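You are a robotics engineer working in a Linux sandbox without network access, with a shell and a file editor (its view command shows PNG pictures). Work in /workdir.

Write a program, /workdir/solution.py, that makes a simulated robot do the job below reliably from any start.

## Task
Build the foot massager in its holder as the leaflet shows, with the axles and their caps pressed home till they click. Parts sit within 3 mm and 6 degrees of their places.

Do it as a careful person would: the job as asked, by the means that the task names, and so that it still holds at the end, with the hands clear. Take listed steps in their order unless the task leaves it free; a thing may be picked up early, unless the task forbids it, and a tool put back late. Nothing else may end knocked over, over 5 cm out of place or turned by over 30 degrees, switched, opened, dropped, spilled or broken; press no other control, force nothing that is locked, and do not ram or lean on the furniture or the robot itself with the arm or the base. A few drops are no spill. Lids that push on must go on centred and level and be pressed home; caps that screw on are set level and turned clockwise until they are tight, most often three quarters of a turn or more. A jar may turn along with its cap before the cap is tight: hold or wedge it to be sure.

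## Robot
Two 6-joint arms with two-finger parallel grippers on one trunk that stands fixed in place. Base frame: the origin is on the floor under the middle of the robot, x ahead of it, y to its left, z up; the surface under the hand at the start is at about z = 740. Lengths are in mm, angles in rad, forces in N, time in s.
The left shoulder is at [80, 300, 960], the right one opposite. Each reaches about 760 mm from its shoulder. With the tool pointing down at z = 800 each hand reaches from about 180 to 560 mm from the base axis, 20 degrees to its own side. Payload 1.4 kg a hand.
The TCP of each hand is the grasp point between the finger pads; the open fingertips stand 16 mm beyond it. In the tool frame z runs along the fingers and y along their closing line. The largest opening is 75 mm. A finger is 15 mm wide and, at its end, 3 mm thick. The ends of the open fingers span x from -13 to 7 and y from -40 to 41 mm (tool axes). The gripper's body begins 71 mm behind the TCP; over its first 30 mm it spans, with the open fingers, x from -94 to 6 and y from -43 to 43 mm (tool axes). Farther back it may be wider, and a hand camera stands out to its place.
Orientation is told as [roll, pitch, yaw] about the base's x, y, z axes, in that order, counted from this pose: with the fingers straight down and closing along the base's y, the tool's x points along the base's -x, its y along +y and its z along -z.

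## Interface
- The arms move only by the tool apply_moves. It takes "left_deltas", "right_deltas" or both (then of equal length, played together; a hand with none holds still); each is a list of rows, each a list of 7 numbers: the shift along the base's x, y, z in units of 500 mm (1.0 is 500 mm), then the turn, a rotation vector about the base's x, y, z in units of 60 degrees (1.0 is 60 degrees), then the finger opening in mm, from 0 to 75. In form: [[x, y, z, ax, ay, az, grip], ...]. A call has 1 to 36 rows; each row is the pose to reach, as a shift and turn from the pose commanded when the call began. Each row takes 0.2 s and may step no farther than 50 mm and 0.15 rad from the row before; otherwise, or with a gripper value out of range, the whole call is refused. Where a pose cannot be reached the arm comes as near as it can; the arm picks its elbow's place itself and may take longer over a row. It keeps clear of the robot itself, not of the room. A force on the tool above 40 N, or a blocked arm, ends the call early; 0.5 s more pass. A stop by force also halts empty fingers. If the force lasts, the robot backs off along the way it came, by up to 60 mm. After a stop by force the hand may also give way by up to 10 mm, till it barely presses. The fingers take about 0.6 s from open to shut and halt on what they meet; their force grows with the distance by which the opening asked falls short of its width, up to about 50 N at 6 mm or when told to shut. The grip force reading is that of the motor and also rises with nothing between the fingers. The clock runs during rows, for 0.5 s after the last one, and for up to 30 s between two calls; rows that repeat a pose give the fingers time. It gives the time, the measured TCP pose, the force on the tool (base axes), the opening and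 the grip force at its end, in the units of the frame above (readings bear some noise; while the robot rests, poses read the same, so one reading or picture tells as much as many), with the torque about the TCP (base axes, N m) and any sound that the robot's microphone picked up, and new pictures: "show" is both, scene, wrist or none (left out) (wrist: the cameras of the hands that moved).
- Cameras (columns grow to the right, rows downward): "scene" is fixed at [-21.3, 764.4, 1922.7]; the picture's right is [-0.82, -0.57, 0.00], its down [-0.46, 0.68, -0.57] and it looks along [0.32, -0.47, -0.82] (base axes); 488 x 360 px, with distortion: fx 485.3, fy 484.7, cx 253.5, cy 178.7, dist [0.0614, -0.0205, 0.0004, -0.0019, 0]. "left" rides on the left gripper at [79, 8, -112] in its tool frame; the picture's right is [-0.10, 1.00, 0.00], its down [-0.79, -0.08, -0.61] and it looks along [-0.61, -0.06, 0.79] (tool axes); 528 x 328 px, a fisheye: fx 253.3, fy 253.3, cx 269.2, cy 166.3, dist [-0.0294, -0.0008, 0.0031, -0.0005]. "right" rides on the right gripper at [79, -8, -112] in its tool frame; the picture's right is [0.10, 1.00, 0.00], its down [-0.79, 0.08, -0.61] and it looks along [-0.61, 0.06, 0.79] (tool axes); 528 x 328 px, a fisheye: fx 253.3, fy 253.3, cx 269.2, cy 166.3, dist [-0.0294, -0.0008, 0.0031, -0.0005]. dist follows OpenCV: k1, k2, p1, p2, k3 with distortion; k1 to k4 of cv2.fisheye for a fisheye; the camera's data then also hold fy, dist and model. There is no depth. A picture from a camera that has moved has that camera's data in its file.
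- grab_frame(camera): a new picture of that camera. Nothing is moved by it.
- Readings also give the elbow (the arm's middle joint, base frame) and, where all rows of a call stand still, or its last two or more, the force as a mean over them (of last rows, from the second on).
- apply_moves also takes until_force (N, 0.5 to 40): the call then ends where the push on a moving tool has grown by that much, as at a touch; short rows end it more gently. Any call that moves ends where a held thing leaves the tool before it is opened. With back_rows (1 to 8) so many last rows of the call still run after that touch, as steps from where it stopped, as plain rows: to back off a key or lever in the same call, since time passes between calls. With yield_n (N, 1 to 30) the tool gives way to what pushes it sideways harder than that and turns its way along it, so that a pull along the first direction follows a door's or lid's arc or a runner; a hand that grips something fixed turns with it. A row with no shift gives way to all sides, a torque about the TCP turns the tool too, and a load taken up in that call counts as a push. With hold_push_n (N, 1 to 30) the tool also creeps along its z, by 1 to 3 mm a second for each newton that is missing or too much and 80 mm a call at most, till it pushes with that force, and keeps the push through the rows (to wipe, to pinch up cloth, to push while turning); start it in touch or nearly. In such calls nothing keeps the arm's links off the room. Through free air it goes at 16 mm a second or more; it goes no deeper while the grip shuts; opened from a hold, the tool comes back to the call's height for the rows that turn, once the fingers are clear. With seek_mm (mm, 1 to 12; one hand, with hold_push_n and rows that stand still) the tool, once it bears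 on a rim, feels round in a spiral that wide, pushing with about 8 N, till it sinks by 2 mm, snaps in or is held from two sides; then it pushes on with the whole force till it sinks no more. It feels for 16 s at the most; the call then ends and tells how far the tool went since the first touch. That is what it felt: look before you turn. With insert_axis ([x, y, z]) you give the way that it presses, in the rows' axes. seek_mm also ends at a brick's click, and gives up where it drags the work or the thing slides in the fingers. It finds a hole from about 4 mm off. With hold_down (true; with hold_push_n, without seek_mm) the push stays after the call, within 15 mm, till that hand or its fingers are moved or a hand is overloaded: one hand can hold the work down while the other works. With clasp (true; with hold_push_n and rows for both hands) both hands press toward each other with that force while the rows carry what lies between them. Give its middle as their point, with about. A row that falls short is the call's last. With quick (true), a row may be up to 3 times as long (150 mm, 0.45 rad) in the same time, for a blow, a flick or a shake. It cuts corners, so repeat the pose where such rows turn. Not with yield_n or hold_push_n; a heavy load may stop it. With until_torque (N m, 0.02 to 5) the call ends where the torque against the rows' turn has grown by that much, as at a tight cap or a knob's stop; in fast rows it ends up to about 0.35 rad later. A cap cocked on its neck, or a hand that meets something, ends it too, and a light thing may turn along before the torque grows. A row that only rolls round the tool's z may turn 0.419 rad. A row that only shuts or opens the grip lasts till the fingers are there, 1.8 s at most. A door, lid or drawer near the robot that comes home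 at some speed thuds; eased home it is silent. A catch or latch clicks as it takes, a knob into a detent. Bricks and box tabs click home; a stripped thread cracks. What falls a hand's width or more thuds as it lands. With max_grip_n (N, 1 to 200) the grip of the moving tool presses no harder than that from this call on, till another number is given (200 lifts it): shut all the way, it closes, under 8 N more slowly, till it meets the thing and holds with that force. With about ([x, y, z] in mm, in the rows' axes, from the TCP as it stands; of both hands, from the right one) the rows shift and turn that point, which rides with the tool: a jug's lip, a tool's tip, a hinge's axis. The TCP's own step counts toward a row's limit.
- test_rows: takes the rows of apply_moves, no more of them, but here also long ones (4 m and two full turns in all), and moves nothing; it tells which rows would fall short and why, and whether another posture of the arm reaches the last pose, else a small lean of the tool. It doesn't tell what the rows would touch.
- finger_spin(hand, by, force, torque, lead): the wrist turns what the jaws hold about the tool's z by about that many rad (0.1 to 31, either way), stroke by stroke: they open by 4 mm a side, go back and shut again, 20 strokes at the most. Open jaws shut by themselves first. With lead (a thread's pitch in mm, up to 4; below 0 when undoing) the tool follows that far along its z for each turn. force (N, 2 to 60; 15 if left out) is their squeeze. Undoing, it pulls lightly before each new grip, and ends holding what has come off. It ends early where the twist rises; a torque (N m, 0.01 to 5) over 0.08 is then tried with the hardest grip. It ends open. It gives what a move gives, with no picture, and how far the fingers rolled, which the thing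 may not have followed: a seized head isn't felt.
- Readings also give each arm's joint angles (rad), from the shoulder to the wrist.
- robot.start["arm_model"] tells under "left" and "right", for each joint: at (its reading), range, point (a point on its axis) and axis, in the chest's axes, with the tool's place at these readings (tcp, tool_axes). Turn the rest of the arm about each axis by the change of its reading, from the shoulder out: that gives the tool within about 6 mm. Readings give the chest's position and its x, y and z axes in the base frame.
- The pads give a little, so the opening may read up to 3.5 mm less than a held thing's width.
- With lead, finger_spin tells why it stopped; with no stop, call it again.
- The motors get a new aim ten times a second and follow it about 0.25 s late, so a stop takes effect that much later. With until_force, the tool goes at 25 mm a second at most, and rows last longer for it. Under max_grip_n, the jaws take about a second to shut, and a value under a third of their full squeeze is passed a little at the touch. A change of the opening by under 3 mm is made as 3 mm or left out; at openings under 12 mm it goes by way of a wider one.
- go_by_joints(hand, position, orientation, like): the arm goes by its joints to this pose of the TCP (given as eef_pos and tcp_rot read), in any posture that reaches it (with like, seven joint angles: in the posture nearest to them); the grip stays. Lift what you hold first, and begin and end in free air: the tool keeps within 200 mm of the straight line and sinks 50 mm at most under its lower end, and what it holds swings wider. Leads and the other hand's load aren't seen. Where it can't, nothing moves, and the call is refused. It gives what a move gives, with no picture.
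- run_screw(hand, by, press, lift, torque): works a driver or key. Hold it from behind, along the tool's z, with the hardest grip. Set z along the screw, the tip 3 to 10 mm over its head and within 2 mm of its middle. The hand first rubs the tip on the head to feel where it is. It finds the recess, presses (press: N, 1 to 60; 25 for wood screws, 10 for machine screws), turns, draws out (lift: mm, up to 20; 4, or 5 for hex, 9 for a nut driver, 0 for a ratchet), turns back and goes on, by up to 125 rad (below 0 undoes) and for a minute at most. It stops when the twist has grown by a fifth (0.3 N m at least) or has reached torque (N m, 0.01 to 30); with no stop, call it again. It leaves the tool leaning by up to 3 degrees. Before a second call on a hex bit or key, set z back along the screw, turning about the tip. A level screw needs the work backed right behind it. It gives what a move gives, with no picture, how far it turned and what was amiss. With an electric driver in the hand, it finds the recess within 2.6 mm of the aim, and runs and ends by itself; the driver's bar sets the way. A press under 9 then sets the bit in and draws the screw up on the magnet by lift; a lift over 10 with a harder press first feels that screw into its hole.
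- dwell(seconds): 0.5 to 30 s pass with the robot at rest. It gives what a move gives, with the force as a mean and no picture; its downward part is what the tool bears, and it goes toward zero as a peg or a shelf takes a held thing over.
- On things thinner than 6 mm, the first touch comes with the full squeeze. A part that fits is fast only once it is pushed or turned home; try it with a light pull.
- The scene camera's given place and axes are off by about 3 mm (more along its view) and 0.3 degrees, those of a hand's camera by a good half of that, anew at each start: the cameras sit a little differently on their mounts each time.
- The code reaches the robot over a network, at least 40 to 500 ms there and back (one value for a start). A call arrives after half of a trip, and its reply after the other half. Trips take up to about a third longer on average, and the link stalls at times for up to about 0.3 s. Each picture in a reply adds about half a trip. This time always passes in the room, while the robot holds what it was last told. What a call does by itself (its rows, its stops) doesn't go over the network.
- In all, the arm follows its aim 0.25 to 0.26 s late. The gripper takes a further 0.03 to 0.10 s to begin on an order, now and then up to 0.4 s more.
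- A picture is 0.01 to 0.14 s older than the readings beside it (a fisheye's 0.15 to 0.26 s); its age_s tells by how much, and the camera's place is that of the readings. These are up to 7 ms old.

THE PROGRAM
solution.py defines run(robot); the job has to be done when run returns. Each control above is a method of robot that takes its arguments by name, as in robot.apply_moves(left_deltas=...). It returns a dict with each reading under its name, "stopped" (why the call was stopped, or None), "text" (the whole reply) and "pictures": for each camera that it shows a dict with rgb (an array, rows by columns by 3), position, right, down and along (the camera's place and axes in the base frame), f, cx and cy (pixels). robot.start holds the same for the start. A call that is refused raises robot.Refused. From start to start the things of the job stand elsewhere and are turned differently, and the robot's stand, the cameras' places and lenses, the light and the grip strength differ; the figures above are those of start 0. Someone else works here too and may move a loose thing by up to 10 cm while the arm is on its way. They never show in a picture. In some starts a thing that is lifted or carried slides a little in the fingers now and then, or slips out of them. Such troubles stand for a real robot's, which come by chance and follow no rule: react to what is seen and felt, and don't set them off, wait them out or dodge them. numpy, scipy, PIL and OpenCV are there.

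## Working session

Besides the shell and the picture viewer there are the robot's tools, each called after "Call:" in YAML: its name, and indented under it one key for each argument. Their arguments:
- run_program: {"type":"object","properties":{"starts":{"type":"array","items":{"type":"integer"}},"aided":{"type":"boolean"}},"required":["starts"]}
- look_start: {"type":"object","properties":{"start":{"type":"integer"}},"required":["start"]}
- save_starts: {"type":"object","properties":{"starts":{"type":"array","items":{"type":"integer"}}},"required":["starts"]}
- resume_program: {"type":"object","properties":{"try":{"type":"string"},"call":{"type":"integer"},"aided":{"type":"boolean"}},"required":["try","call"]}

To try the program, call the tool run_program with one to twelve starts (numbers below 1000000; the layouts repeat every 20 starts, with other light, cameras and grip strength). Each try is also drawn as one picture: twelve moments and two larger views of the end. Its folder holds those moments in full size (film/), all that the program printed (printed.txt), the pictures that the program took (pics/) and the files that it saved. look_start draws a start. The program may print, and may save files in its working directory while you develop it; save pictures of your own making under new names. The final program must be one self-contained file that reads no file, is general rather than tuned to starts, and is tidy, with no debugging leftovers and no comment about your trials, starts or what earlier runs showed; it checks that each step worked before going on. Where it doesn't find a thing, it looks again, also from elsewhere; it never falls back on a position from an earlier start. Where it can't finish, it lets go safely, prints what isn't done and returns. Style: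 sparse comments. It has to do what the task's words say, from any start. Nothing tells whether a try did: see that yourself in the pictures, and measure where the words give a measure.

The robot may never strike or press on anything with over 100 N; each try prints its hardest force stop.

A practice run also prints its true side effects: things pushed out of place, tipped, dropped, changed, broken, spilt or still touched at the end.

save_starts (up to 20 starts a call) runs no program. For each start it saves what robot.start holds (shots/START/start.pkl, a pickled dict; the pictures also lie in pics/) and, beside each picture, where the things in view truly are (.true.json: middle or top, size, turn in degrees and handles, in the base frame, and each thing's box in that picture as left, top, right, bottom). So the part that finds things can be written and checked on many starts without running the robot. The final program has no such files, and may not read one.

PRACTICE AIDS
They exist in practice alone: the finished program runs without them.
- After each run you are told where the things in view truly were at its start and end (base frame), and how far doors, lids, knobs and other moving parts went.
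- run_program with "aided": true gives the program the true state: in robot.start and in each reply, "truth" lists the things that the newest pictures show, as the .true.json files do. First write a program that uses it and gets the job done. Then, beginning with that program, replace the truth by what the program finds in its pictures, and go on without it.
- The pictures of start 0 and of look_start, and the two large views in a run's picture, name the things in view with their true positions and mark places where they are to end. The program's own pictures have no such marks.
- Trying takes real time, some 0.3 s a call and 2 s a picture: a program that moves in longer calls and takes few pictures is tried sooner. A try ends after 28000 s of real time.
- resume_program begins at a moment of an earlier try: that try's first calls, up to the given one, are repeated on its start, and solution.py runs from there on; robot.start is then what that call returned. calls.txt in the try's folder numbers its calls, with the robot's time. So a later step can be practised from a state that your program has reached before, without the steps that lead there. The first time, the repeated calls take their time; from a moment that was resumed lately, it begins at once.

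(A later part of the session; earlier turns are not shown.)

```bash
cd /workdir && cat src/70_rig.py
```

```text
JERK = np.array([0.001, 0.002, 0.002, 0.002, 0.0015, 0.002])
ASTRAY = np.r_[0.1 * FAULT_SPREAD, np.repeat([3, 0.012], 3)]


class Rig:
    """The robot with its map: looking, and moving clear of what is known."""

    def __init__(self, robot):
        self.robot, self.map, self.sounds = robot, Map(), ""
        self.arms = self.map.arms = [Arm(side, robot.start) for side in ("left", "right")]
        for arm in self.arms:
            self.map.add(arm, np.r_[FAULT_SPREAD, WOBBLE])
        self.scene = self.map.add(Thing(None, camera_frame(robot.start["pictures"]["scene"])), np.repeat([4, 0.006], 3))
        self.holder, self.draw = None, np.random.default_rng(0)

    def other(self, arm):
        return self.arms[arm is self.arms[0]]

    def view(self, mount):
        if mount is self.scene:
            return View(self.robot.grab_frame(camera="scene")["pictures"]["scene"], mount, np.eye(4))
        picture = self.robot.grab_frame(camera=mount.side)["pictures"][mount.side]
        crept = camera_frame(picture) @ inverse(mount.camera)
        if norm(gap(crept, mount.reading) * np.repeat([1, 300], 3)) > 2:
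            mount.reckon(crept, mount.q)
        return View(picture, mount, mount.camera)

    def measure(self, *mounts):
        views = [self.view(mount) for mount in mounts]
        self.map.fit(views, astray=[(arm, ASTRAY) for arm in self.arms if arm in mounts])
        return views

    def look(self, mount):
        """Takes a picture and brings the map up to date: what it gainsays goes, and what is new is added."""
        view, = self.measure(mount)
        if mount is not self.scene and not self.trusts(view):
            return
        # The holder and the stand have much the same outline; missing axles show that one was taken for the other.
        if not self.holder and sum(axle.gainsaid for axle in self.map.of("axle")) > 1:
            self.map.clear()
        for thing in [thing for thing in self.map.things if not thing.parent and thing is not self.holder]:
            thing.strikes = 0 if thing.support > 0.5 else thing.strikes + (thing.shown > 20 and thing.support < 0.3)
            if (thing.gainsaid or thing.strikes > 2) and thing.kind is not LEAFLET:
                toppled = thing.fallen or self.map.lost and thing.seen > 2 and thing.kind is not STAND
                (self.map.lose if toppled else self.map.remove)(thing)
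        if not self.map.of("stand"):
            self.map.prune(view)
        self.map.restock(view)
        self.map.detect(view)
        if self.map.of("holder") and not self.map.of("leaflet"):
            self.map.find_leaflet(view, self.map.of("holder")[0])

    def trusts(self, view):
        votes = [1 if thing.support > 0.5 and thing.clash < 0.1 else -1 if thing.gainsaid else 0
                 for thing in view.things if thing.parent not in self.arms]
        return sum(votes) >= 0 and np.trace(self.map.vagueness(view.mount)[1][3:, 3:]) < 0.015 ** 2

    def order(self, arm, aim, control, **arguments):
        try:
            reply = getattr(self.robot, control)(**arguments)
        except self.robot.Refused as why:
            raise Trouble(f"a move was refused ({why})") from why
        short = reply["stopped"] or ("out of reach" if "out of reach" in reply["text"] else None)
        before, arm.aim = arm.reading, aim
        for each in self.arms:
            each.read(reply)
        share = 0.97 * np.exp(-norm(gap(arm.reading, before) * SELF_SPAN) / 150)
        arm.wobble *= share
        arm.nudge(np.zeros(len(arm.index)))
        self.map.fade(arm.index[-6:], share)
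        self.map.loosen(arm, np.r_[0 * FAULT_SPREAD, WOBBLE * np.sqrt(1 - share ** 2)])
        self.sounds += str(reply.get("heard", ""))
        if short:
            for each in self.arms:
                each.aim, each.adrift = each.q.copy(), True
            raise Trouble(f"the {arm.side} arm was stopped ({short})")

    def send(self, arm, aims, rest=1):
        for each in self.arms:
            if each.adrift:
                self.anchor(each)
        rows = arm.rows(aims)
        self.order(arm, aims[-1], "apply_moves", **{arm.side + "_deltas": rows + rows[-1:] * rest})

    def anchor(self, arm):
        """After a stop the commanded pose of neither arm is known; a move on the spot sets it anew."""
        frame = arm.forward(arm.q)
        with contextlib.suppress(Trouble):
            self.order(arm, arm.q.copy(), "go_by_joints", hand=arm.side, position=frame[:3, 3].tolist(),
                       orientation=Rotation.from_matrix(frame[:3, :3] @ DOWN).as_euler("xyz").tolist(),
                       like=np.insert(arm.q, 2, 0).tolist())
            arm.adrift = False

    def ease(self, arm):
        self.send(arm, arm.spaced(np.array([arm.aim, arm.q]), 15))

    def drive(self, arm, postures, pace=30):
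        aims = arm.spaced(arm.aims(postures), pace)
        for part in np.array_split(aims, (len(aims) + 32) // 33):
            self.send(arm, part)
            lag = arm.aim - arm.q
            if np.any(np.abs(lag) > 2 * arm.drag(arm.q) + 0.025) and norm(arm.jacobian(arm.q) @ lag * SELF_SPAN) > 17:
                self.ease(arm)
                raise Trouble(f"the {arm.side} arm was held back")

    def glide(self, arm, goal, pace=15):
        """Moves the hand straight to the goal, or as far as it reaches."""
        postures = arm.line(goal)
        postures = postures[np.cumprod(arm.leeway(postures) > min(arm.leeway(arm.angles) - 0.005, 0.03)) > 0]
        if len(postures):
            self.drive(arm, postures, pace)

    def settle(self, arm, goal, point, slack, along=None):
        """Edges the hand on, with the fewest joints, until its point (tool frame) is within slack of the goal's.

        What lies along the given step counts only as height. Tells how many moves it took.
        """
        sets = grid(*[(0, 1)] * 6)[1:]
        count = np.eye(6) if along is None else np.eye(6) - np.outer(along / along[2] - np.eye(6)[2], np.eye(6)[2])
        for moves in range(14):
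            measure = count @ lever(arm.frame[:3, :3] @ point) / slack[:, None]
            miss = measure @ gap(goal, arm.frame)
            if norm(miss) < 1 + 0.07 * moves:
                return moves
            slope = measure @ arm.jacobian(arm.q)
            steps = sets * (np.linalg.pinv(slope * sets[:, None]) @ miss)
            cost = norm(steps @ slope.T - miss) ** 2 + sets @ (norm(slope.T) * JERK) ** 2
            step = steps[cost.argmin()]
            step, before = step * min(1, 0.02 / np.abs(step).max()), arm.q
            self.send(arm, arm.pulse(step), rest=0)
            arm.learn(step, arm.q - before)
        if norm((miss * slack)[:2]) > 7:
            raise Trouble(f"the {arm.side} arm does not get to its place")
        return moves

    def grip(self, arm, opening):
        arm.grip = float(opening)
        try:
            self.send(arm, arm.aim[None])
        except Trouble:
            self.send(arm, arm.aim[None])

    def clearance(self, arm, q, opening, load=None, skip=(), extra=(), alone=False, floor=TABLE):
        """For each posture, the least distance of the arm and its load from anything else."""
        centres, radii = arm.balls(q, int(opening), load)
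        low = (radii < 5) | (np.arange(len(radii)) >= len(radii) - (0 if load is None else len(load)))
        least = (centres[..., 2] - radii + 12 * low).min(1) - floor
        blocks = [(thing.frame, thing.kind.block) for thing in self.map.things
                  if thing not in skip and thing.parent not in (self.arms if alone else [arm])]
        for frame, block in [*blocks, *extra, *FIXTURES]:
            back = inverse(frame)
            rough = block_distance(carry(back, centres[:, UPPER_BALLS::12]), block).min(1)
            near = rough < least.clip(max=60) + 150
            if near.any():
                room = block_distance(carry(back, centres[near, UPPER_BALLS:]), block) - radii[UPPER_BALLS:]
                least[near] = np.minimum(least[near], room.min(1))
        if not alone:
            other = self.other(arm)
            theirs, sizes = other.balls(other.angles, int(other.width))
            big = sizes > 8.5
            theirs, sizes = np.vstack([theirs[big], other.frame[:3, 3]]), np.r_[sizes[big], 25 + other.width / 2]
            big = radii > 4
            rough = cdist(centres[:, :UPPER_BALLS + 16].reshape(-1, 3), theirs[::4]).reshape(len(q), -1).min(1)
            for k in np.flatnonzero(rough < 290):
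                least[k] = min(least[k], (cdist(centres[k, big], theirs) - sizes - radii[big, None]).min() - 42)
        return least

    def route(self, arm, goal, extra=()):
        """Postures that lead to the goal, by way of at most three others, with room to spare."""
        start, load = arm.angles, arm.load_balls()
        ends = self.clearance(arm, np.array([start, goal]), arm.width, load, extra=extra, floor=TABLE + 30)

        def eased(q, top):
            frame = arm.forward(q)
            rise, (share, choice) = max(top - frame[2, 3], 0) * UP, self.draw.random(2)
            if choice < 0.35:
                return arm.backward(shifted(frame, choice * rise - (30 + 120 * share) * frame[:3, 2]))
            return arm.backward(shifted(frame, rise + 260 * share ** 2 * unit((arm.base - frame[:3, 3]) * [1, 1, 0])))

        def swung(q, top):
            step = self.draw.normal(-3 * SHOULDER * (q[1] > 0.2), [1, 1, 1.5, 1.5, 1.5, 1.5])
            return q + step * (top - 780) / 2000

        def ways(loosened):
            """A choice of ways, as corners and the distances to them, the shortest first."""
            options = [[]]
            for top in self.draw.uniform(830, 1130, 150):
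                vias = [loosened(start, top), loosened(goal, top)]
                waist = self.draw.normal((start[0] + goal[0]) / 2, 0.3)
                perch = self.perch(arm, np.degrees(waist), np.degrees(goal[5] / 2))
                options += [vias, [vias[0]], [vias[1]], [(vias[0] + vias[1]) / 2], [vias[0], perch, vias[1]]]
            options = [np.array([start, *(via.clip(JOINT_LOW + 0.08, JOINT_HIGH - 0.08) for via in vias), goal])
                       for vias in options]
            spans = [norm(np.diff(corners, axis=0) * [450, 450, 350, 220, 180, 130]) for corners in options]
            order = np.argsort([span.sum() + 40 * len(span) for span in spans])
            for k in order[np.linspace(0, len(order) - 1, 90).astype(int)]:
                yield options[k], np.r_[0, np.cumsum(spans[k] + 1e-6)]

        best, best_room = None, -1e9
        for corners, way in itertools.chain(ways(eased), ways(swung), ways(swung)):
            marks = np.union1d(np.linspace(0, way[-1], int(way[-1] / 22) + 2), way)
            postures = np.stack([np.interp(marks, way, joint) for joint in corners.T], 1)
            wanted = np.minimum(np.minimum(ends[0] + 0.12 * marks, ends[1] + 0.12 * (way[-1] - marks)) - 1.5, 28)
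            room = (self.clearance(arm, postures, arm.width, load, extra=extra, floor=TABLE + 30) - wanted).min()
            if room > best_room:
                best, best_room = postures[1:], room
            if room > 0:
                break
        if best_room < -8:
            raise Blocked(f"the {arm.side} arm has no free way")
        return best

    def travel(self, arm, goal):
        """Moves the arm to a posture; the other one makes way if it has to."""
        try:
            postures = self.route(arm, goal)
        except Blocked:
            self.park(self.other(arm))
            postures = self.route(arm, goal)
        self.drive(arm, postures)

    def park(self, arm, waist=-25):
        if np.abs(arm.angles - self.perch(arm, waist)).max() < 0.05:
            return
        try:
            self.drive(arm, self.route(arm, self.perch(arm, waist)))
        except Blocked:
            for each in (self.other(arm), arm):
                self.drive(each, self.route(each, self.perch(each, waist if each is arm else -25)))

    def asides(self, arm):
        """Two perches, well apart, that hide the least of the table from the scene camera."""
        waists = np.arange(-80, 21, 10)
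        spots = grid(np.arange(220, 641, 35), np.arange(-560, 561, 40), (TABLE + 20,))
        centres, radii = arm.balls(np.array([self.perch(arm, waist) for waist in waists]), 75)
        misses = norm(np.cross(centres[:, radii > 10, None] - self.scene.place, unit(spots - self.scene.place)))
        covered = (misses < radii[radii > 10, None] + 10).any(1)
        hidden = covered @ np.exp(-(spots[:, 1] / 450) ** 2) + np.abs(waists + 25) / 50
        best = waists[hidden.argmin()]
        return best, waists[(hidden + 1e3 * (np.abs(waists - best) < 45)).argmin()]

    def perch(self, arm, waist, roll=0.0):
        """A high posture near the shoulder, turned toward the middle by waist."""
        q = arm.backward(pose(arm.base + [270, 0, 85], tool(0, 14)))
        return q + np.radians([waist, 0, 0, 0, 0, roll])

    @staticmethod
    def apart(arm, q, avoid):
        centres, radii = arm.balls(q, int(arm.width))
        return all((cdist(centres, theirs) - sizes - radii[:, None]).min() > 75 for theirs, sizes in avoid)

    def observe(self, arm, targets, worth, avoid=(), extra=()):
        """Takes the camera to the free place of most worth that shows all the targets, if there is one."""
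        q = self.draw.uniform([-1.2, -0.6, 0.7, 0, 0.9, -1.85], [1.5, 1.3, 2.8, 1.45, 2.25, 1.85], (40000, 6))
        q[:, 3] = np.pi - q[:, 1] - q[:, 2] - q[:, 3]
        q = np.vstack([arm.angles, q[arm.leeway(q) > 0.1]])
        cameras = arm.truly(q) @ arm.camera
        eyes = cameras[:, None, :3, 3]
        rays = unit((targets - eyes) @ cameras[:, :3, :3])
        shows = (rays[..., 2] > 0.64) & (rays[..., 1] > -0.5) & ((rays[..., 1] < -0.06) | (np.abs(rays[..., 0]) > 0.6))
        order = np.flatnonzero((shows & ~shelved(eyes, targets - eyes)).all(1))
        order = order[np.argsort(-worth(eyes[order, 0]) - 0.7 * (order == 0))][:600]
        free = (k for k in order
                if self.apart(arm, q[k], avoid) and self.clearance(arm, q[k:k + 1], arm.width, extra=extra)[0] > 25)
        for k in itertools.islice(free, 4):
            try:
                if k:
                    self.drive(arm, self.route(arm, q[k], extra))
                    self.ease(arm)
                return True
            except Blocked:
                pass
        return False
```

```bash
cd /workdir && cat src/20_shapes.py && cat dev.py && cat exp4.py && cat exp10.py && cat off.py && cat t32.py
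```

```text
# Each kind has its origin in the middle of its underside. A block is (half length, half width, corner, bottom, top).
PITCH, STAND_PITCH = 46.0, 48.0
BASE_TOP, AXLE_LENGTH, AXLE_DEPTH = 23.7, 224.0, 14.0
LEAFLET_SLOPE = pose([0, 0, 0], turn(1, -np.radians(61)))


class Kind:
    def __init__(self, name, family, hulls, block, holes=(), colour="wood"):
        self.name, self.family, self.hulls, self.block, self.colour = name, family, hulls, block, colour
        self.holes = [lathe([(radius, z)]) + [x, 0, 0] for x, z, radius in holes]
        self.height, self.grooves = block[4], 4.5 * (family == "roller")


def end_for_end(kind):
    return pose(kind.height * UP, turn(1, np.pi))


def lying(kind, span, step):
    """Poses of a round part on its side with its middle over the origin, at headings step degrees apart."""
    yaws = np.radians(np.arange(0, span, step))
    return standing(0, 0, yaws, 0) @ pose([-kind.height / 2, 0, kind.block[1]], turn(1, np.pi / 2))


def three_holes(z, radius):
    return [(k * PITCH, z, radius) for k in (-1, 0, 1)]


RIBBED = Kind("ribbed roller", "roller", [lathe([(15.5, 0.6), (18.9, 3.8), (18.9, 38.0), (15.5, 41.6)])],
              (19, 19, 19, 0, 42), [(0, 40.5, 5.5)])
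KNOBBED = Kind("knobbed roller", "roller", [lathe([(15.3, 0.4), (18.0, 5.0), (18.0, 37.0), (15.3, 41.6)])],
               (19, 19, 19, 0, 42), [(0, 40.7, 5.5)])
END = Kind("end board", "board", [slab(150.3, 50.2, 0, 17.8, 8)], (75, 25, 8, 0, 18), three_holes(17.7, 5.3))
RAIL = Kind("middle rail", "board", [slab(150.3, 50.2, 0, 13.8, 8)], (75, 25, 8, 0, 14), three_holes(13.8, 5.2))
CAP = Kind("cap", "cap", [lathe([(10.5, 0), (10.9, 0.6), (10.9, 10), (10.3, 12.3), (8.8, 14), (5, 15.8)])],
           (11, 11, 11, 0, 16), colour="red")
AXLE = Kind("axle", "axle", [lathe([(3.3, 0), (5, 2), (5, AXLE_LENGTH - 2), (3.3, AXLE_LENGTH)])],
            (5, 5, 5, 0, AXLE_LENGTH))
HOLDER = Kind("holder", "holder", [slab(209.1, 94.8, 0, 5.6, 0.5), slab(150, 50, 6, BASE_TOP, 8)],
              (105, 48, 1, 0, 24), three_holes(BASE_TOP, 5.1))
STAND = Kind("axle stand", "stand", [slab(149.5, 79.8, 0, 39.7, 2)], (75, 40, 1, 0, 40))
LEAFLET = Kind("leaflet", "leaflet", [grid((1, 298.5), (-211, 211), (0,))], (300, 213, 1, -60, 2), colour="white")
STOCK, SURPLUS = {"holder": 1, "stand": 1, "board": 2, "roller": 12, "cap": 3, "axle": 3}, 3
ANY_WAY = standing(0, 0, np.radians(np.arange(0, 180, 5)), 0)
UPRIGHT = [(HOLDER, standing(0, 0, np.radians([86, 90, 94]), 0)), (STAND, ANY_WAY), (END, ANY_WAY),
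           (RIBBED, ANY_WAY[:1]), (CAP, ANY_WAY[:1])]
TOPPLED = [(RIBBED, lying(RIBBED, 180, 10)), (AXLE, lying(AXLE, 180, 1.5)),
           (CAP, [end_for_end(CAP), *lying(CAP, 360, 15)])]
FITTINGS = (HOLDER, STAND)
SHADES = {"roller": (KNOBBED, RIBBED), "board": (RAIL, END)}

# The robot's shelf, trunk and shoulders, with the margin that it keeps.
FIXTURES = [(pose([40, 0, 800]), (129, 449, 1, 0, 63)), (pose([0, 0, 800]), (50, 50, 50, 0, 900)),
            (pose([60, 300, 800]), (67, 67, 67, 0, 220)), (pose([60, -300, 800]), (67, 67, 67, 0, 220))]


def shelved(eye, rays):
    """Whether the rays from eye meet the robot's shelf."""
    ends = [(corner - eye) / (rays + 1e-9) for corner in ([-84, -444, 800], [166, 444, 860])]
    return np.minimum(*ends).max(-1).clip(0) < np.maximum(*ends).min(-1)


def hand_hulls(opening):
    """Fingers and gripper body in the tool frame."""
    hulls = [grid((-94, 8), (-46, 46), (-101, -66))]
    for side in (-1, 1):
        tip, waist, root = (grid((x, 7), (side * opening / 2, side * (opening / 2 + thick)), depths)
                            for x, thick, depths in ((-9, 3, (16,)), (-25, 8, (-12,)), (-92, 30, (-56, -68))))
        hulls += [np.vstack([tip, waist]), np.vstack([waist, root])]
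    return hulls


@functools.lru_cache(None)
def hand_balls(opening, sign):
    """Spheres (x, y, z, radius) that cover the hand in the tool frame."""
    balls = []
    for z, far, radius in ((13.5, -9, 2.5), (9, -11, 2.5), (4, -14, 3), (-2, -18, 3.5), (-9, -23, 4.5), (-18, -33, 6),
                           (-29, -48, 8), (-42, -66, 11), (-56, -90, 14)):
        for x in np.linspace(far + radius, 7 - radius, int((7 - far) / radius / 1.5)):
            balls += [(x, side * (opening / 2 + radius), z, radius) for side in (-1, 1)]
    balls += [(x, y, -80, 15) for x in np.linspace(-81, -7, 6) for y in np.linspace(-32, 32, 5)]
    balls += [(-72, y, -105, 22) for y in (-20, 0, 20)] + [(-44, 0, z, 33) for z in (-105, -130, -155, -180)]
    balls += [(x, -8 * sign, -123, 8) for x in range(-5, 80, 12)] + [(87, -8 * sign, -122, 18)]
    return np.array(balls)


def kind_balls(kind):
    width, top = kind.block[1], kind.height
    if kind.family == "board":
        points, radius = grid(np.linspace(-66, 66, 12), np.linspace(-16, 16, 4), (top / 2,)), 9
    else:
        radius = min(width, top / 2)
        points = grid((0,), (0,), np.linspace(radius, top - radius, int(top / radius / 1.5)))
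        if kind is CAP:
            points = lathe([(4, 7)], 6)
    return np.c_[points, np.full(len(points), radius)]


def block_distance(points, block):
    half, width, corner, bottom, top = block
    flat = np.abs(points[..., :2]) - [half - corner, width - corner]
    side = norm(np.maximum(flat, 0)) + np.minimum(flat.max(-1), 0) - corner
    over = np.abs(points[..., 2] - (top + bottom) / 2) - (top - bottom) / 2
    return np.hypot(np.maximum(side, 0), np.maximum(over, 0)) + np.minimum(np.maximum(side, over), 0)


# ---- development aids (never part of the final program)
import pickle, time
np.set_printoptions(precision=2, suppress=True, linewidth=200)
_out = open('log.txt', 'w', buffering=1)
def log(*a): print(*a, file=_out)
def overlay(M, view, k=2):
    M.stage(view)
    im = cv2.resize(np.clip(view.rgb[..., ::-1], 0, 255).astype(np.uint8), None, fx=k, fy=k, interpolation=cv2.INTER_CUBIC)
    for t in view.things:
        c = (0, 255, 0) if t.kind in (RIBBED, END) else (255, 255, 0) if t.kind in (KNOBBED, RAIL) else (255, 0, 255)
        if t.clash > .15: c = (0, 0, 255)
        for h in t.hulls() + [carry(t.frame, h) for h in t.kind.holes]:
            p = view.project(outline(h, view.eye, 0.005)[0])
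            for a in np.rint(((p + .5) * k - .5) * 8).astype(np.int32)[::2]: cv2.circle(im, tuple(map(int, a)), 4, c, -1, cv2.LINE_AA, 3)
    return im
CAP_CALLS, CAP_WALL = 1100, 4200
class Spy:
    def __init__(s, robot):
        s.r, s.start, s.Refused, s.n, s.last = robot, robot.start, robot.Refused, 0, robot.start
    def __getattr__(s, name):
        def call(**kw):
            if s.n > CAP_CALLS or time.time() - T0 > CAP_WALL: raise RuntimeError('ABORT')
            o = getattr(s.r, name)(**kw); s.n += 1
            if name != 'grab_frame': s.last = o
            if 'truth' in o: s.truth = o['truth']
            extra = [l for l in o['text'].split('\n') if l and not l.startswith(('left_', 'right_', 'clock', 'chest', 'left joints', 'right joints', 'stops so'))] if name != 'grab_frame' else []
            extra += [k for k in o if not k.startswith(('left', 'right', 'clock', 'chest', 'text', 'stopped', 'pictures', 'truth', 'heard', 'stops so'))] if name != 'grab_frame' else []
            if extra or o.get('stopped'): log('   #%d' % s.n, extra)
            return o
        return call
_measure = Rig.measure
def measure(self, *mounts, **kw):
    t0 = time.process_time()
    before = [m.frame.copy() for m in mounts]
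    views = _measure(self, *mounts, **kw)
    for v, b in zip(views, before):
        name = getattr(v.mount, 'side', 'scene')
        cv2.imwrite('o%03d_%s.jpg' % (self.robot.n, name), overlay(self.map, v), [cv2.IMWRITE_JPEG_QUALITY, 85])
        g = gap(v.mount.frame, b); load = getattr(v.mount, 'load', None)
        log('  look #%d %s moved %s %.2fdeg sup %s %s %.1fs' % (self.robot.n, name, g[:3].round(1), np.degrees(norm(g[3:])),
              ''.join('%d' % min(9, t.support * 10) for t in v.things), '' if not load else 'load %s %s %.2f' % (load.local[:3, 3].round(1), (load.local[:3, 2] * 57).round(1), load.support), time.process_time() - t0))
    return views
Rig.measure = measure
_look = Rig.look
def look(self, mount):
    old = set(self.map.things)
    views = _look(self, mount)
    text = ''.join(' +%s%s%s' % (t.kind.name[:3], t.place[:2].round(), '%s%.2f' % (t.frame[:3, 2], t.support) if t.fallen else '') for t in self.map.things if t not in old) + ''.join(' -%s%s' % (t.kind.name[:3], t.place[:2].round()) for t in old if t not in self.map.things)
    if text: log('  MAP #%d' % self.robot.n, text if len(text) < 200 else len(self.map.things))
    return views
Rig.look = look

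_settle = Rig.settle
def settle(self, arm, goal, point, slack, *more):
    n = self.robot.n; miss = lambda: (lever(arm.frame[:3, :3] @ point) @ gap(goal, arm.frame)) * [1, 1, 1, 57, 57, 57]
    m0 = miss(); ok = _settle(self, arm, goal, point, slack, *more)
    log('  settle #%d' % self.robot.n, ok, self.robot.n - n, 'calls', m0.round(1), '->', miss().round(1))
    return ok
Rig.settle = settle

_send = Rig.send
TRACE = []
def send(self, arm, aims, *a, **kw):
    q0, a0 = arm.q.copy(), arm.aim.copy()
    try: return _send(self, arm, aims, *a, **kw)
    finally:
        print(self.robot.n, arm.side, len(aims), 'daim', ((arm.aim - a0) * 1000).round(1), 'dq', ((arm.q - q0) * 1000).round(1), 'lag', ((arm.aim - arm.q) * 1000).round(), 'F', arm.force, 'tau', tau(self, arm), 'q', arm.q, file=_moves)
_moves = open('moves.txt', 'w', buffering=1)
Rig.send = send

def tau(job, arm):
    o = job.robot.last
    return -arm.jacobian(arm.q).T @ np.r_[np.array(o.get(arm.side + '_mean force', o[arm.side + '_force'])) / 1000, o[arm.side + '_moment']]

T0 = time.time()
KINDS = dict(RIBBED=RIBBED, KNOBBED=KNOBBED, END=END, RAIL=RAIL, CAP=CAP, AXLE=AXLE, HOLDER=HOLDER, STAND=STAND, LEAFLET=LEAFLET)
def checkpoint(job):
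    log('CHECKPOINT', job.robot.n, 'clock', job.robot.last['clock'], 'wall %.0f cpu %.0f' % (time.time() - T0, time.process_time()))
    def enc(o):
        if isinstance(o, Kind): return ('kind', [k for k, v in KINDS.items() if v is o][0])
        if isinstance(o, Spy): return ('robot',)
        if type(o).__name__ in ('Job', 'Map', 'Arm', 'Thing', 'Seat', 'Planner'):
            if id(o) not in table: table[id(o)] = None; table[id(o)] = (type(o).__name__, {k: enc(v) for k, v in vars(o).items()})
            return ('obj', id(o))
        if isinstance(o, list): return ('list', [enc(v) for v in o])
        return ('raw', o)
    table = {}; root = enc(job)
    pickle.dump((root, table, job.robot.n), open('state%04d.pkl' % job.robot.n, 'wb'))
def restore(path, robot):
    root, table, n = pickle.load(open(path, 'rb') if isinstance(path, str) else path)
    objs = {k: object.__new__(globals()[c]) for k, (c, _) in table.items()}
    def dec(e): return KINDS[e[1]] if e[0] == 'kind' else robot if e[0] == 'robot' else objs[e[1]] if e[0] == 'obj' else [dec(v) for v in e[1]] if e[0] == 'list' else e[1]
    for k, (c, v) in table.items(): vars(objs[k]).update({a: dec(b) for a, b in v.items()})
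    if robot: robot.n = n
    for o in objs.values():
        for a, b in {'Thing': dict(fallen=False, examined=False), 'Map': dict(lost=[]), 'Job': dict(slips=0, sought=0),
                     'Seat': dict(misses=0, hover=60.0 if getattr(o, 'kind', 0) is AXLE else 30.0)}.get(type(o).__name__, {}).items(): vars(o).setdefault(a, b)
    return dec(root)

def wrap(cls, name, after=None, before=None):
    inner = getattr(cls, name)
    def outer(self, *a, **kw):
        if before: before(self, *a)
        out = inner(self, *a, **kw)
        if after: after(self, out, *a)
        return out
    setattr(cls, name, outer)
wrap(Job, 'advance', before=lambda j, seat: checkpoint(j))
wrap(Job, 'set_aside', before=lambda j, part: (checkpoint(j), log('ASIDE', part.kind.name, part.place.round())))
wrap(Job, 'take', lambda j, o, arm, *a: log('  width', arm.width, 'in hand', arm.load.local[:3, 3], arm.load.local[:3, 2], round(arm.load.support, 2)))
wrap(Planner, 'fetch', lambda p, o, parts, seat, *a: log('PLAN #%d' % p.rig.robot.n, seat, o[0].side, o[1].place.round(), o[2][:3, 2]))
wrap(Planner, 'deliver', lambda p, o, arm, *a: o[0] == 'fit' or log('RELAY', o[0], o[0] == 'leave' and (o[1] @ arm.load.local)[:3, 3].round()))
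wrap(Planner, 'meeting', lambda p, o, arm, *a: log('MEET', o[0][:3, 3].round(), o[0][:3, 2], o[1][:3, 3].round(), o[1][:3, 2]))
wrap(Job, 'survey', lambda j, o, *a: log('SURVEY #%d' % j.robot.n, {f: len(j.map.of(f)) for f in [*STOCK, 'leaflet']}, sum(t.kind is RIBBED for t in j.map.things)))
Job.off = lambda j, arm, seat: carry(inverse(j.mouth(seat)), arm.load.place).round(1)
Job.offp = lambda j, arm, seat: carry(inverse(j.mouth(seat, True)), arm.load.place)[:2].round(1)
wrap(Job, 'dip', lambda j, o, arm, seat, *a: log('  dipped #%d' % j.robot.n, j.off(arm, seat), j.offp(arm, seat), 'F', arm.force))
wrap(Job, 'true_up', lambda j, o, arm, seat: j.robot.n > j.n0 and log('  trued #%d' % j.robot.n, j.robot.n - j.n0, j.offp(arm, seat), 'F', arm.force), before=lambda j, *a: setattr(j, 'n0', j.robot.n))
wrap(Planner, 'take_over', lambda p, o, part: log('TAKEOVER', o[1].side, o[0][:3, 2]))
wrap(Job, 'attach', before=lambda j, arm, seat, eyes: setattr(Job, 'seat', seat))
wrap(Job, 'press', lambda j, o, arm, *a: log('  pressed #%d' % j.robot.n, o, arm.might(arm.q[None]), j.off(arm, j.seat), j.offp(arm, j.seat), lean(arm.load.frame).round(1), 'F', arm.force))
wrap(Job, 'inspect', lambda j, o, step: log('  seated', *[str(j.offset(s).round(1)) + '%.1f' % s.part.support for s in step if s.part], '' if step[0].kind is AXLE else 'tips ' + ' '.join(str(j.offset(s)[:2].round(1)) for s in j.steps[0])))
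wrap(Job, 'redo', before=lambda j, seat: log('REDO #%d' % j.robot.n, seat, j.offset(seat).round(1)))
wrap(Map, 'register', lambda M, o, views, body, spread: o and log('  registered', getattr(body, 'side', 'thing'), o[1][:3].round(1), np.degrees(o[1][3:]).round(1)))
_print = print
def print(*a, **kw):
    if 'file' not in kw: _print('SAY', *a, file=_out)
    _print(*a, **kw)
PULSES = open('pulses.txt', 'w', buffering=1)
def _pulse(arm, o, step): arm.lastpulse = (arm.q.copy(), arm.aim - arm.q, o[1] - arm.q)
wrap(Arm, 'pulse', _pulse)
wrap(Arm, 'learn', before=lambda arm, step, went: _print(arm.sign, *np.r_[np.concatenate(arm.lastpulse), step, went, arm.drag(arm.q), arm.weight(arm.q)].round(5), file=PULSES))
SHADE = open('shade.txt', 'w', buffering=1)
def _judge(M, o, view, thing):
    if thing.kind.family in SHADES and not thing.parent and (M.bare(view, thing, 2.5) or 0) < 0.15 and unit(view.eye - thing.place)[2] > 0.6:
        points, outward = outline(thing.hulls()[0], view.eye, 2.0 / view.focal[0])
        top = thing.hulls()[0].mean(0); top[2] = 2 * top[2] - TABLE
        inner, outer = view.project(top + (points - top) * [0.55, 0.55, 0]), view.project(points + 12 * outward)
        clear = (view.pick(view.blue | ~view.valid, inner, 1) == 0) & (view.pick(view.robot, inner) == 0) & (view.pick(view.crowd, inner) == 1)
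        cl = view.pick(view.blue, outer) > 0
        if clear.sum() > 5 and cl.sum() > 5:
            own = [np.percentile(view.pick(view.rgb[..., k], inner)[clear], 60) for k in range(3)]
            cloth = [np.percentile(view.pick(view.rgb[..., k], outer)[cl], 70) for k in range(3)]
            _print(id(thing), thing.kind.family, getattr(view.mount, 'side', 'scene'), *thing.place[:2].round(), round(norm(view.eye - thing.place)), *np.round(own + cloth), *np.median(view.rgb[view.blue], 0).round(), file=SHADE)
wrap(Map, 'judge', _judge)
def run(robot):
    import traceback
    job = restore(STATE, Spy(robot)) if 'STATE' in globals() else Job(Spy(robot))
    try:
        try: job.build(); print('DONE')
        except Trouble as e: log(traceback.format_exc()); print('FAILED', e)
        job.withdraw()
    except Exception as e:
        log(traceback.format_exc()); print('FAILED', e)
    log('END wall %.0f cpu %.0f' % (time.time() - T0, time.process_time()))
# practice only: lets a carried part fall, to exercise the recovery
CAP_CALLS, CAP_WALL = 1500, 5600
_fit = Job.fit
def fit(job, arm, seat, goal):
    if not hasattr(job, 'drops'):
        rng = np.random.default_rng(int(abs(job.robot.start['left_eef_pos'][0] * 10 + job.robot.start['right_eef_pos'][1] * 1000)))
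        index = lambda *families: [k for k, s in enumerate(job.seats) if s.kind.family in families]
        job.drops = {int(rng.choice(index('roller'))): rng.choice([0.03, 0.3]), int(rng.choice(index(rng.choice(['axle', 'cap', 'cap', 'board'])))): rng.choice([0.03, 0.3])}
        log('DROPS', job.drops)
    share = job.drops.pop(job.seats.index(seat), None)
    if share is not None:
        postures = arm.posture(shifted(goal, (seat.entry + seat.hover) * UP)[None])
        job.make_way(arm, postures)
        way = job.route(arm, postures[0])
        job.drive(arm, way[:max(1, int(len(way) * share))])
        log('DROP #%d' % job.robot.n, seat, arm.load.place.round())
        job.grip(arm, arm.width + 10); job.grip(arm, 0)
        raise Trouble('let fall on purpose')
    return _fit(job, arm, seat, goal)
Job.fit = fit
# offline access to a run: pictures by call number, checkpoints
from dbg import *
import glob,re,os
KINDS = dict(RIBBED=RIBBED, KNOBBED=KNOBBED, END=END, RAIL=RAIL, CAP=CAP, AXLE=AXLE, HOLDER=HOLDER, STAND=STAND, LEAFLET=LEAFLET)
def restore(path, robot=None):
    root, table, n = pickle.load(open(path, 'rb'))
    objs = {k: object.__new__(getattr(L,c)) for k, (c, _) in table.items()}
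    def dec(e): return KINDS[e[1]] if e[0] == 'kind' else robot if e[0] == 'robot' else objs[e[1]] if e[0] == 'obj' else [dec(v) for v in e[1]] if e[0] == 'list' else e[1]
    for k, (c, v) in table.items(): vars(objs[k]).update({a: dec(b) for a, b in v.items()})
    job=dec(root)
    if hasattr(job,'work'):
        job.holder=job.work.parent; job.failures=0; job.seats=[s for st in job.steps for s in st]
        for t in job.map.things:
            t.tries=0
            if t.parent is job.work: t.parent=job.holder
    return job
class Run:
    def __init__(s,run,start):
        s.dir=f'/workdir/runs/{int(run):03d}_start{start}'
        grabs=[int(l.split()[0]) for l in open(s.dir+'/calls.txt') if 'grab_frame' in l]
        pics=sorted([f for f in glob.glob(s.dir+'/pics/*.png') if '/000_' not in f],key=lambda f:int(os.path.basename(f).split('_')[0]))
        s.pics=dict(zip(grabs[-len(pics):],pics)); s.states=sorted(int(f[-8:-4]) for f in glob.glob(s.dir+'/state*.pkl'))
        from an10 import parse
        s.moves=parse(s.dir+'/moves.txt')
    def cam(s,n): return s.pics[n].split('_')[-1][:-4]
    def pic(s,n):
        p=json.load(open(s.pics[n][:-3]+'json')); p['rgb']=cv2.imread(s.pics[n])[...,::-1].copy(); return p
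    def job(s,n): return restore(s.dir+'/state%04d.pkl'%max(k for k in s.states if k<=n))
    def pose_arms(s,job,n):
        for arm in job.arms:
            m=[m for m in s.moves if m[1]==arm.side and m[0]<=n]
            if m:
                arm.aim=m[-1][8]+m[-1][5]/1000; arm.lag=m[-1][5]/1000; arm.reckon(arm.forward(m[-1][8]),m[-1][8])
    def view(s,job,n):
        p=s.pic(n); c=s.cam(n)
        if c=='scene': return View(p,job.scene,np.eye(4))
        arm=job.arms[c=='right']; reading=camera_frame(p)@inverse(arm.camera); q=arm.backward(reading)
        arm.aim=q+getattr(arm,'lag',0); arm.wobble*=0; arm.reckon(reading,q)
        job.map.fade(arm.index[-6:],0); job.map.loosen(arm,np.r_[0*FAULT_SPREAD,WOBBLE])
        return View(p,arm,arm.camera)
from off import *
import time
for run,start,n,kind,note in ((49,15,215,RIBBED,'upright at 170,201'),(49,15,120,CAP,'upright at 158,-220'),(49,15,238,KNOBBED,'upright 696,584'),(31,47,235,None,'lying'),(42,59,254,None,'lying'),(45,59,305,None,'lying')):
    try:
        R=Run(run,start)
        job=R.job(n); M=job.map
        print('==',run,start,n,note,R.cam(n),'lost',[k.name for k in M.lost],'fallen',[(t.kind.name,t.place.round().tolist()) for t in M.things if t.fallen], 'held',[(t.kind.name) for t in M.things if t.parent in job.arms])
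        for t in list(M.things):
            if (t.fallen and (kind is None or t.kind.family==kind.family) and not t.parent) or (kind is None and t.parent in job.arms):
                M.remove(t); M.lost.append(t.kind)
        if not M.lost: M.lost=[kind or RIBBED]
        R.pose_arms(job,n); v=R.view(job,n); M.fit([v])
        before=list(M.things); t0=time.process_time(); M.detect(v)
        print('   %.1fs'%(time.process_time()-t0),[(t.kind.name,t.place.round().tolist(),t.frame[:3,2].round(2).tolist(),round(t.support,2)) for t in M.things if t not in before])
    except Exception as e:
        import traceback; traceback.print_exc()
```

```bash
cd /workdir && cat src/80_plan.py && ls runs/057_start82 && sed -n 655,700p runs/057_start82/calls.txt && cat runs/057_start82/printed.txt
```

```text
# The leaflet's steps: what goes on the three axles, and how high above the base board.
STEPS = [((AXLE,) * 3, -AXLE_DEPTH), ((RIBBED, KNOBBED, RIBBED), 0), ((KNOBBED, RIBBED, KNOBBED), 42), ((RAIL,), 84),
         ((KNOBBED, RIBBED, KNOBBED), 98), ((RIBBED, KNOBBED, RIBBED), 140), ((END,), 182), ((CAP,) * 3, 201)]
OPENING = {"axle": 34, "roller": 58, "board": 70, "cap": 42}
PUSH = {AXLE: 42, CAP: 30}
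THREAD = 18.0
TOWER = (75, 25, 8, 0, 242)
DETOUR, AWKWARD = 2.5, 3.0
# At the edge of its reach the hand takes a board leaning sideways by this much, but only to set it down nearer.
SKEW = 0.14


class Seat:
    """The place of one part in the massager."""

    def __init__(self, kind, slot, height):
        self.kind, self.slot, self.height, self.part, self.done = kind, slot, height, None, False
        self.local = pose([slot * PITCH, 0, BASE_TOP + height])
        self.entry = AXLE_DEPTH if kind is AXLE else AXLE_LENGTH - AXLE_DEPTH - height
        self.hover, self.misses = 60.0 if kind is AXLE else 30.0, 0

    def __str__(self):
        return f"the {self.kind.name} at {self.height:.0f} mm over hole {self.slot + 2}"


def pinch(along, bottom, tilt):
    """A hold with the very fingertips, which stay above this height in the part's frame."""
    height = bottom + 5 * (abs(np.cos(np.radians(tilt))) + abs(np.sin(np.radians(tilt))))
    return pose([along, 0, height], tool(0, tilt)) @ pose([-2, 0, -11])


@functools.lru_cache(None)
def grips(kind, toppled=False):
    """Ways to hold a part, as tool poses in its frame, and what speaks against each."""
    tilts = [-30, -20, -10, 0, *range(10, 56, 5)]
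    if kind is AXLE:
        found = [(pose([0, 0, height], tool(0, tilt)) @ pose([3, 0, -3]), 3 * (height > 110))
                 for tilt, height in grid((60, 66, 72), (78, 90, 105, 150, 190))]
    elif kind.family == "roller":
        found = [(pose([0, 0, 27], tool(0, tilt)) @ pose([3, 0, -4]), tilt < 10) for tilt in tilts]
        found += [(pinch(0, 25, tilt), 1.5) for tilt in (-20, 0, 20, 30, 40, 45, 50, 55, 60)]
        found += [(pinch(0, 31, tilt), 6) for tilt in (62, 65)]
    else:
        found = [(pinch(along, 2, tilt), (tilt < 0) + 0.3 * (along < -50))
                 for tilt, along in grid(tilts, (0,) if kind is CAP else (-60, -23, 0, 23))]
    if kind.family == "board":
        found += [(pose(25 * SKEW * UP, turn(0, side * SKEW)) @ pinch(along, 2, tilt), 5)
                  for tilt, along, side in grid(tilts, (-60, -23, 23, 60), (1, -1))]
    if toppled:
        heights = {"axle": (105, 150), "roller": (25,), "cap": (9,)}[kind.family]
        for height, side, slant in grid(heights, (1, -1), np.linspace(-46, 46, 9)):
            beyond = min(0.55 * kind.block[1] + 2, kind.block[1] - abs(slant) / 8)
            hold = pose([0, 0, height], tool(0, side * (90 + slant))) @ pose([1, 0, beyond - 16])
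            found.append((hold, 6 - beyond / 2))
        found += [(end_for_end(CAP) @ pinch(0, 2, tilt), 2) for tilt in (-30, 45, 50) if kind is CAP]
        found += [(pose(21 * UP, turn(2, yaw) @ turn(0, side * np.pi / 2)) @ pose([1, 0, -4]), 1)
                  for yaw, side in grid((0, 0.1), (1, -1)) if kind.family == "roller"]
    return tuple(map(np.array, zip(*found)))


# Far from the robot a board can only be fitted with the fingers nearly level, a hold that the table does not allow.
LEVEL_HOLDS = np.array([pinch(-40, 1, tilt) for tilt in (70, 77, 84)])


def square(kind, holds):
    """Whether the fingers close squarely across the upright part."""
    return np.abs(holds[..., 2, 1]) < (SKEW / 2 if kind.family == "board" else 0.5)


def turns(kind):
    """The turns about its own axis that leave a part as it is."""
    return standing(0, 0, np.radians(np.arange(0, 360, 180 if kind.family == "board" else 12)), 0)


def raised(frames, height):
    """Tool poses higher by this much; from under the edge of the robot's shelf they back out along the fingers."""
    under = np.clip((195 - frames[..., :1, 3]) / 15, 0, 1) * (frames[..., 2:3, 3] < 800)
    back = frames[..., :3, 2] * [1, 1, 0] / np.minimum(frames[..., 2:3, 2], -0.7)
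    return shifted(frames, height * (UP + under * back))


def approach(kind, frames):
    """Where the hand waits before it takes a part and after it has let go."""
    if kind is AXLE:
        return frames @ pose([0, 0, -47])
    return raised(frames, {"roller": 55, "board": 45, "cap": 36}[kind.family])


def cheapest(cost, frames):
    best = np.arange(len(cost)), cost.argmin(1)
    return cost[best], frames[best]


class Planner:
    """Rates the ways to take a part and to set it down; an infinite cost marks what cannot be done."""

    def __init__(self, rig):
        self.rig, self.whim = rig, 0.0

    def toppled(self, kind):
        return kind.family != "board" and any(part.fallen and part.kind is kind for part in self.rig.map.things)

    def grips(self, kind):
        return grips(kind, self.toppled(kind))

    def strain(self, arm, frames, opening, least, **options):
        """The cost of having the hand at each of these poses."""
        flat = frames.reshape(-1, 4, 4)
        cost = np.full(len(flat), np.inf)
        near = np.flatnonzero(arm.leeway(arm.backward(flat)) > -0.1) if len(flat) else []
        if len(near):
            q = arm.posture(flat[near])
            leeway = arm.leeway(q)
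            good = (leeway > 0.05) & (norm(gap(arm.truly(q), flat[near]) * SELF_SPAN) < 1)
            if good.any():
                room = self.rig.clearance(arm, q[good], opening, alone=True, **options) - least
                tight = 3 * np.exp(-np.maximum(room, -6) / 4) + 6 * np.exp(-leeway[good] / 0.11)
                cost[near[good]] = np.where(room > -6, tight, np.inf)
        return (cost + self.whim * self.rig.draw.random(len(cost))).reshape(frames.shape[:-2])

    @staticmethod
    def weakness(arm, kind, frames, cost):
        """The cost with what it adds that the hand cannot press hard at a pose."""
        good = np.isfinite(cost)
        if kind in PUSH and good.any():
            lack = np.maximum(PUSH[kind] - arm.might(arm.posture(frames[good])), 0)
            cost[good] += lack * (0.25 if kind is AXLE else 0.6)
        return cost

    def around(self, arm, kind, frame, holds, skip=(), built=False):
        """The cost and the tool pose of each way to take or leave a part at this frame, now or once all is built."""
        frames = frame @ turns(kind)[None] @ holds[:, None]
        tips = (frames @ pose(grid((-8, 6), (-17, 17), (16,)))[:, None, None])[..., 2, 3].min(0)
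        cost = np.where((tips > TABLE - 2) & (np.abs(frames[..., 2, 1]) < 1.5 * SKEW), 0, np.inf)
        extra = [(self.rig.holder.frame, TOWER)] * built
        for way in (frames, approach(kind, frames), raised(frames, 50 if kind is AXLE else 26)):
            good = np.isfinite(cost)
            here = self.strain(arm, way[good], OPENING[kind.family], 3, skip=skip, extra=extra)
            cost[good] = np.maximum(cost[good], here)
        return cost, frames

    def at_table(self, arm, kind, frame, holds, **options):
        return cheapest(*self.around(arm, kind, frame, holds, **options))

    def at_seat(self, arm, seat, holds):
        """For each hold, the least cost of fitting a part, and the tool pose with the part at its seat."""
        kind = seat.kind
        frames = self.rig.holder.frame @ seat.local @ turns(kind)[None] @ holds[:, None]
        cost = np.where(square(kind, frames), 0, np.inf)
        for rise, least in ((seat.entry + seat.hover, 6), (seat.entry, 4), (max(seat.entry - THREAD - 6, 0), 2)):
            good = np.isfinite(cost)
            here = self.strain(arm, shifted(frames[good], rise * UP), 2 * kind.block[1] + 12, least)
            cost[good] = np.maximum(cost[good], here)
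        return cheapest(self.weakness(arm, kind, frames, cost), frames)

    def passing(self, arm, seat, holds):
        """For each hold, the cost of fitting a part after handing it to the other arm."""
        by_its_end = (np.abs(holds[:, 0, 3]) > 55) & (-np.sign(holds[:, 0, 3]) * holds[:, 0, 2] > 0.2)
        if seat.kind.family != "board":
            return np.full(len(holds), np.inf)
        cost = self.at_seat(self.rig.other(arm), seat, LEVEL_HOLDS)[0].min() + DETOUR
        return np.where(by_its_end & square(seat.kind, holds), cost, np.inf)

    def onward(self, seat):
        """For each arm and each of the grips, the cost of fitting a part without setting it down."""
        holds, against = self.grips(seat.kind)
        return {arm: np.minimum(self.at_seat(arm, seat, holds)[0], self.passing(arm, seat, holds)) + against
                for arm in self.rig.arms}

    def inset(self, points):
        """How far points lie within the edges of the table, to which the holder is screwed."""
        return ([346, 655] - np.abs(points[:, :2] - self.rig.holder.place[:2] - [99, 0])).min(1)

    def spots(self, kind):
        """Free places on the table, the roomiest first."""
        things = [thing for thing in self.rig.map.things if thing.parent not in self.rig.arms]
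        places = grid(np.arange(245, 561, 15), np.arange(-435, 436, 15), (TABLE + 10,))
        places = places[self.inset(places) > 36]
        room = np.min([block_distance(carry(inverse(thing.frame), places), thing.kind.block) for thing in things], 0)
        balls, found = kind_balls(kind), []
        rests = {"board": ANY_WAY[::6], "axle": []}.get(kind.family, ANY_WAY[:1])
        spacing, enough = 65, min(20 * len(rests), 60)
        if kind is AXLE or self.toppled(kind):
            rests, spacing, enough = [*rests, *shifted(lying(kind, 360, 60), 6 * (kind is CAP) * UP)], 100, 120
        while room.max() > kind.block[1] + 16 and len(found) < enough:
            place = places[room.argmax()]
            room[norm(places - place) < spacing] = 0
            for frame in standing(*place[:2]) @ rests:
                centres = carry(frame, balls[:, :3])
                gaps = (block_distance(carry(inverse(thing.frame), centres), thing.kind.block) for thing in things)
                if self.inset(centres).min() > 0 and all(np.all(each > balls[:, 3] + 14) for each in gaps):
                    found.append(frame)
        return found

    def relays(self, seat):
        """Places to leave a part for a second grip: the cost of each grip there, and of fitting it from there."""
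        kind, onward = seat.kind, self.onward(seat)
        for spot in self.spots(kind) if kind is not AXLE or self.toppled(kind) else ():
            there = {arm: self.at_table(arm, kind, spot, self.grips(kind)[0], built=True)[0] for arm in onward}
            rolling = 2 * (lean(spot) > 45)
            yield spot, there, min((there[arm] + onward[arm]).min() for arm in onward) + DETOUR + rolling

    def fetch(self, parts, seat, now=True):
        """The best arm, part and tool pose to take it, to be fitted now or else only set aside."""
        kind, arms = seat.kind, self.rig.arms
        holds, against = self.grips(kind)
        starts = [(arm, part, *self.at_table(arm, kind, part.frame, holds, skip=[part]))
                  for arm in arms for part in parts]

        def ways(onward):
            return [((cost + onward[arm]).min() + part.tries, arm, part, frames[(cost + onward[arm]).argmin()])
                    for arm, part, cost, frames in starts]

        options = ways(self.onward(seat)) if now else []
        if parts and min([option[0] for option in options], default=np.inf) > AWKWARD:
            for _, there, rest in self.relays(seat):
                options += ways({arm: there[arm] + against + rest for arm in arms})
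        return self.choose(options, f"no {kind.name} is within reach")

    def deliver(self, arm, seat, now=True):
        """What to do with the load: fit it, pass it to the other hand or leave it on the table; and the tool pose."""
        hold = inverse(arm.load.local)[None]
        cost, frames = self.at_seat(arm, seat, hold)
        options = [(cost[0], "fit", frames[0]), (self.passing(arm, seat, hold)[0], "pass", None)] * now
        if min([option[0] for option in options], default=np.inf) > AWKWARD:
            for spot, _, rest in self.relays(seat):
                cost, frames = self.at_table(arm, seat.kind, spot, hold)
                options.append((cost[0] + rest, "leave", frames[0]))
        return self.choose(options, f"the {seat.kind.name} can be neither fitted nor set down as it is held")

    def unload(self, arm):
        """The tool pose that sets the load down on any free place."""
        kind, hold = arm.load.kind, inverse(arm.load.local)[None]
        spots = [shifted(spot, 10 * (kind is AXLE) * UP) for spot in self.spots(kind)]
        options = [option for spot in spots for option in zip(*self.at_table(arm, kind, spot, hold))]
        return self.choose(options, f"there is no place for the {kind.name}")[0]

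    def meeting(self, giver, seat):
        """The tool poses of the giver and the taker at which a board changes hands."""
        taker, kind, old = self.rig.other(giver), seat.kind, inverse(giver.load.local)
        new = turns(kind)[int(old[0, 3] < 0)] @ LEVEL_HOLDS[self.at_seat(taker, seat, LEVEL_HOLDS)[0].argmin()]
        places = self.rig.draw.uniform([250, -250, 880, 0, -0.6], [450, 250, 1080, 2 * np.pi, 0.6], (6000, 5))
        frames = pose(places[:, :3], turn(2, places[:, 3]) @ turn(1, places[:, 4]))
        frames = frames[((frames @ new)[:, 1, 3] - (frames @ old)[:, 1, 3]) * giver.sign > 80]
        cost = sum(self.strain(arm, way, 70, 25, load=arm.load_balls()) for arm, hold in ((giver, old), (taker, new))
                   for way in (frames @ hold, approach(kind, frames @ hold)))
        return self.choose(zip(cost, frames @ old, frames @ new), f"the hands cannot meet to pass the {kind.name}")

    def take_over(self, part):
        """The tool pose and the free arm that are best for gripping a part that is already in the massager."""
        options = []
        for arm in (arm for arm in self.rig.arms if not arm.load):
            cost, frames = self.around(arm, part.kind, part.frame, grips(part.kind)[0], skip=[part])
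            options += zip(*cheapest(self.weakness(arm, part.kind, frames, cost / 2), frames), itertools.repeat(arm))
        return self.choose(options, f"the {part.kind.name} cannot be gripped again")

    def effort(self, part, gone=(), built=False):
        """The least cost of taking a part, were some things gone or the massager built."""
        holds, against = self.grips(part.kind)
        return np.min([self.at_table(arm, part.kind, part.frame, holds, skip=[part, *gone], built=built)[0] + against
                       for arm in self.rig.arms])

    def orient(self, part):
        """Of a lying roller or axle either end may become the top."""
        if part.kind is not CAP and lean(part.frame) > 45:
            ways = [part.local, part.local @ end_for_end(part.kind)]
            efforts = [self.effort(Thing(part.kind, way), [part]) + self.whim * self.rig.draw.random() for way in ways]
            part.local = ways[np.argmin(efforts)]

    def stranded(self, part):
        """Whether a part had better be moved before the massager stands in the way."""
        later = self.effort(part, self.rig.map.of("axle"), built=True)
        return later > AWKWARD and later > self.effort(part) + 1

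    def obstacle(self, part, others):
        """Another loose part that is in the way of this one, if any."""
        now = self.effort(part)
        near = [other for other in others if other is not part and norm(other.place - part.place) < 220]
        return next((other for other in near if now > AWKWARD + 1 and self.effort(part, [other]) < now - 2), None)

    @staticmethod
    def choose(options, complaint):
        cost, *choice = min(options, key=lambda option: option[0], default=[np.inf])
        if np.isinf(cost):
            raise Trouble(complaint)
        return choice
calls.txt
film
film.png
pics
printed.txt
solution.py
655 1181.6 s grab_frame
656 1184.4 s apply_moves
657 1186.0 s apply_moves
658 1187.2 s apply_moves
659 1189.5 s apply_moves
660 1189.7 s grab_frame
661 1193.8 s apply_moves
662 1193.9 s grab_frame
663 1195.7 s apply_moves
664 1195.8 s grab_frame
665 1198.2 s apply_moves
666 1198.3 s grab_frame
667 1201.4 s apply_moves
668 1201.5 s grab_frame
669 1204.0 s apply_moves
670 1204.1 s grab_frame
671 1206.6 s apply_moves
672 1206.8 s grab_frame
673 1209.1 s apply_moves
674 1209.3 s grab_frame
675 1211.8 s apply_moves
676 1211.9 s grab_frame
677 1214.3 s apply_moves
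678 1214.4 s grab_frame
679 1218.2 s apply_moves
680 1223.2 s apply_moves
681 1223.4 s grab_frame
682 1226.0 s apply_moves
683 1227.5 s apply_moves
684 1228.9 s apply_moves
685 1229.0 s grab_frame
686 1239.7 s apply_moves
687 1243.9 s apply_moves
688 1247.2 s apply_moves
689 1247.4 s grab_frame
690 1249.7 s apply_moves
691 1249.9 s grab_frame
692 1262.7 s apply_moves
693 1262.8 s grab_frame
694 1265.3 s apply_moves
695 1265.4 s grab_frame
696 1267.7 s apply_moves
697 1267.8 s grab_frame
698 1270.2 s apply_moves
699 1270.4 s grab_frame
700 1278.4 s apply_moves
Trying again: the axles lean too far for the rail.
Trying again: the axles lean too far for the rail.
Trying again: the ribbed roller is not where it was.
Trying again: the ribbed roller is not where it was.
Trying again: the ribbed roller is not where it was.
Trying again: the ribbed roller is not where it was.
Trying again: the ribbed roller is not where it was.
Trying again: the ribbed roller is not where it was.
Trying again: the ribbed roller is not where it was.
Trying again: the ribbed roller is not where it was.
Trying again: the ribbed roller is not where it was.
Trying again: the ribbed roller is not where it was.
Trying again: the ribbed roller is not where it was.
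Trying again: the ribbed roller is not where it was.
Giving up: the ribbed roller at 140 mm over hole 1 could not be fitted.
Not fitted: the ribbed roller at 140 mm over hole 1; the end board at 182 mm over hole 2; the cap at 201 mm over hole 1; the cap at 201 mm over hole 2; the cap at 201 mm over hole 3.
```

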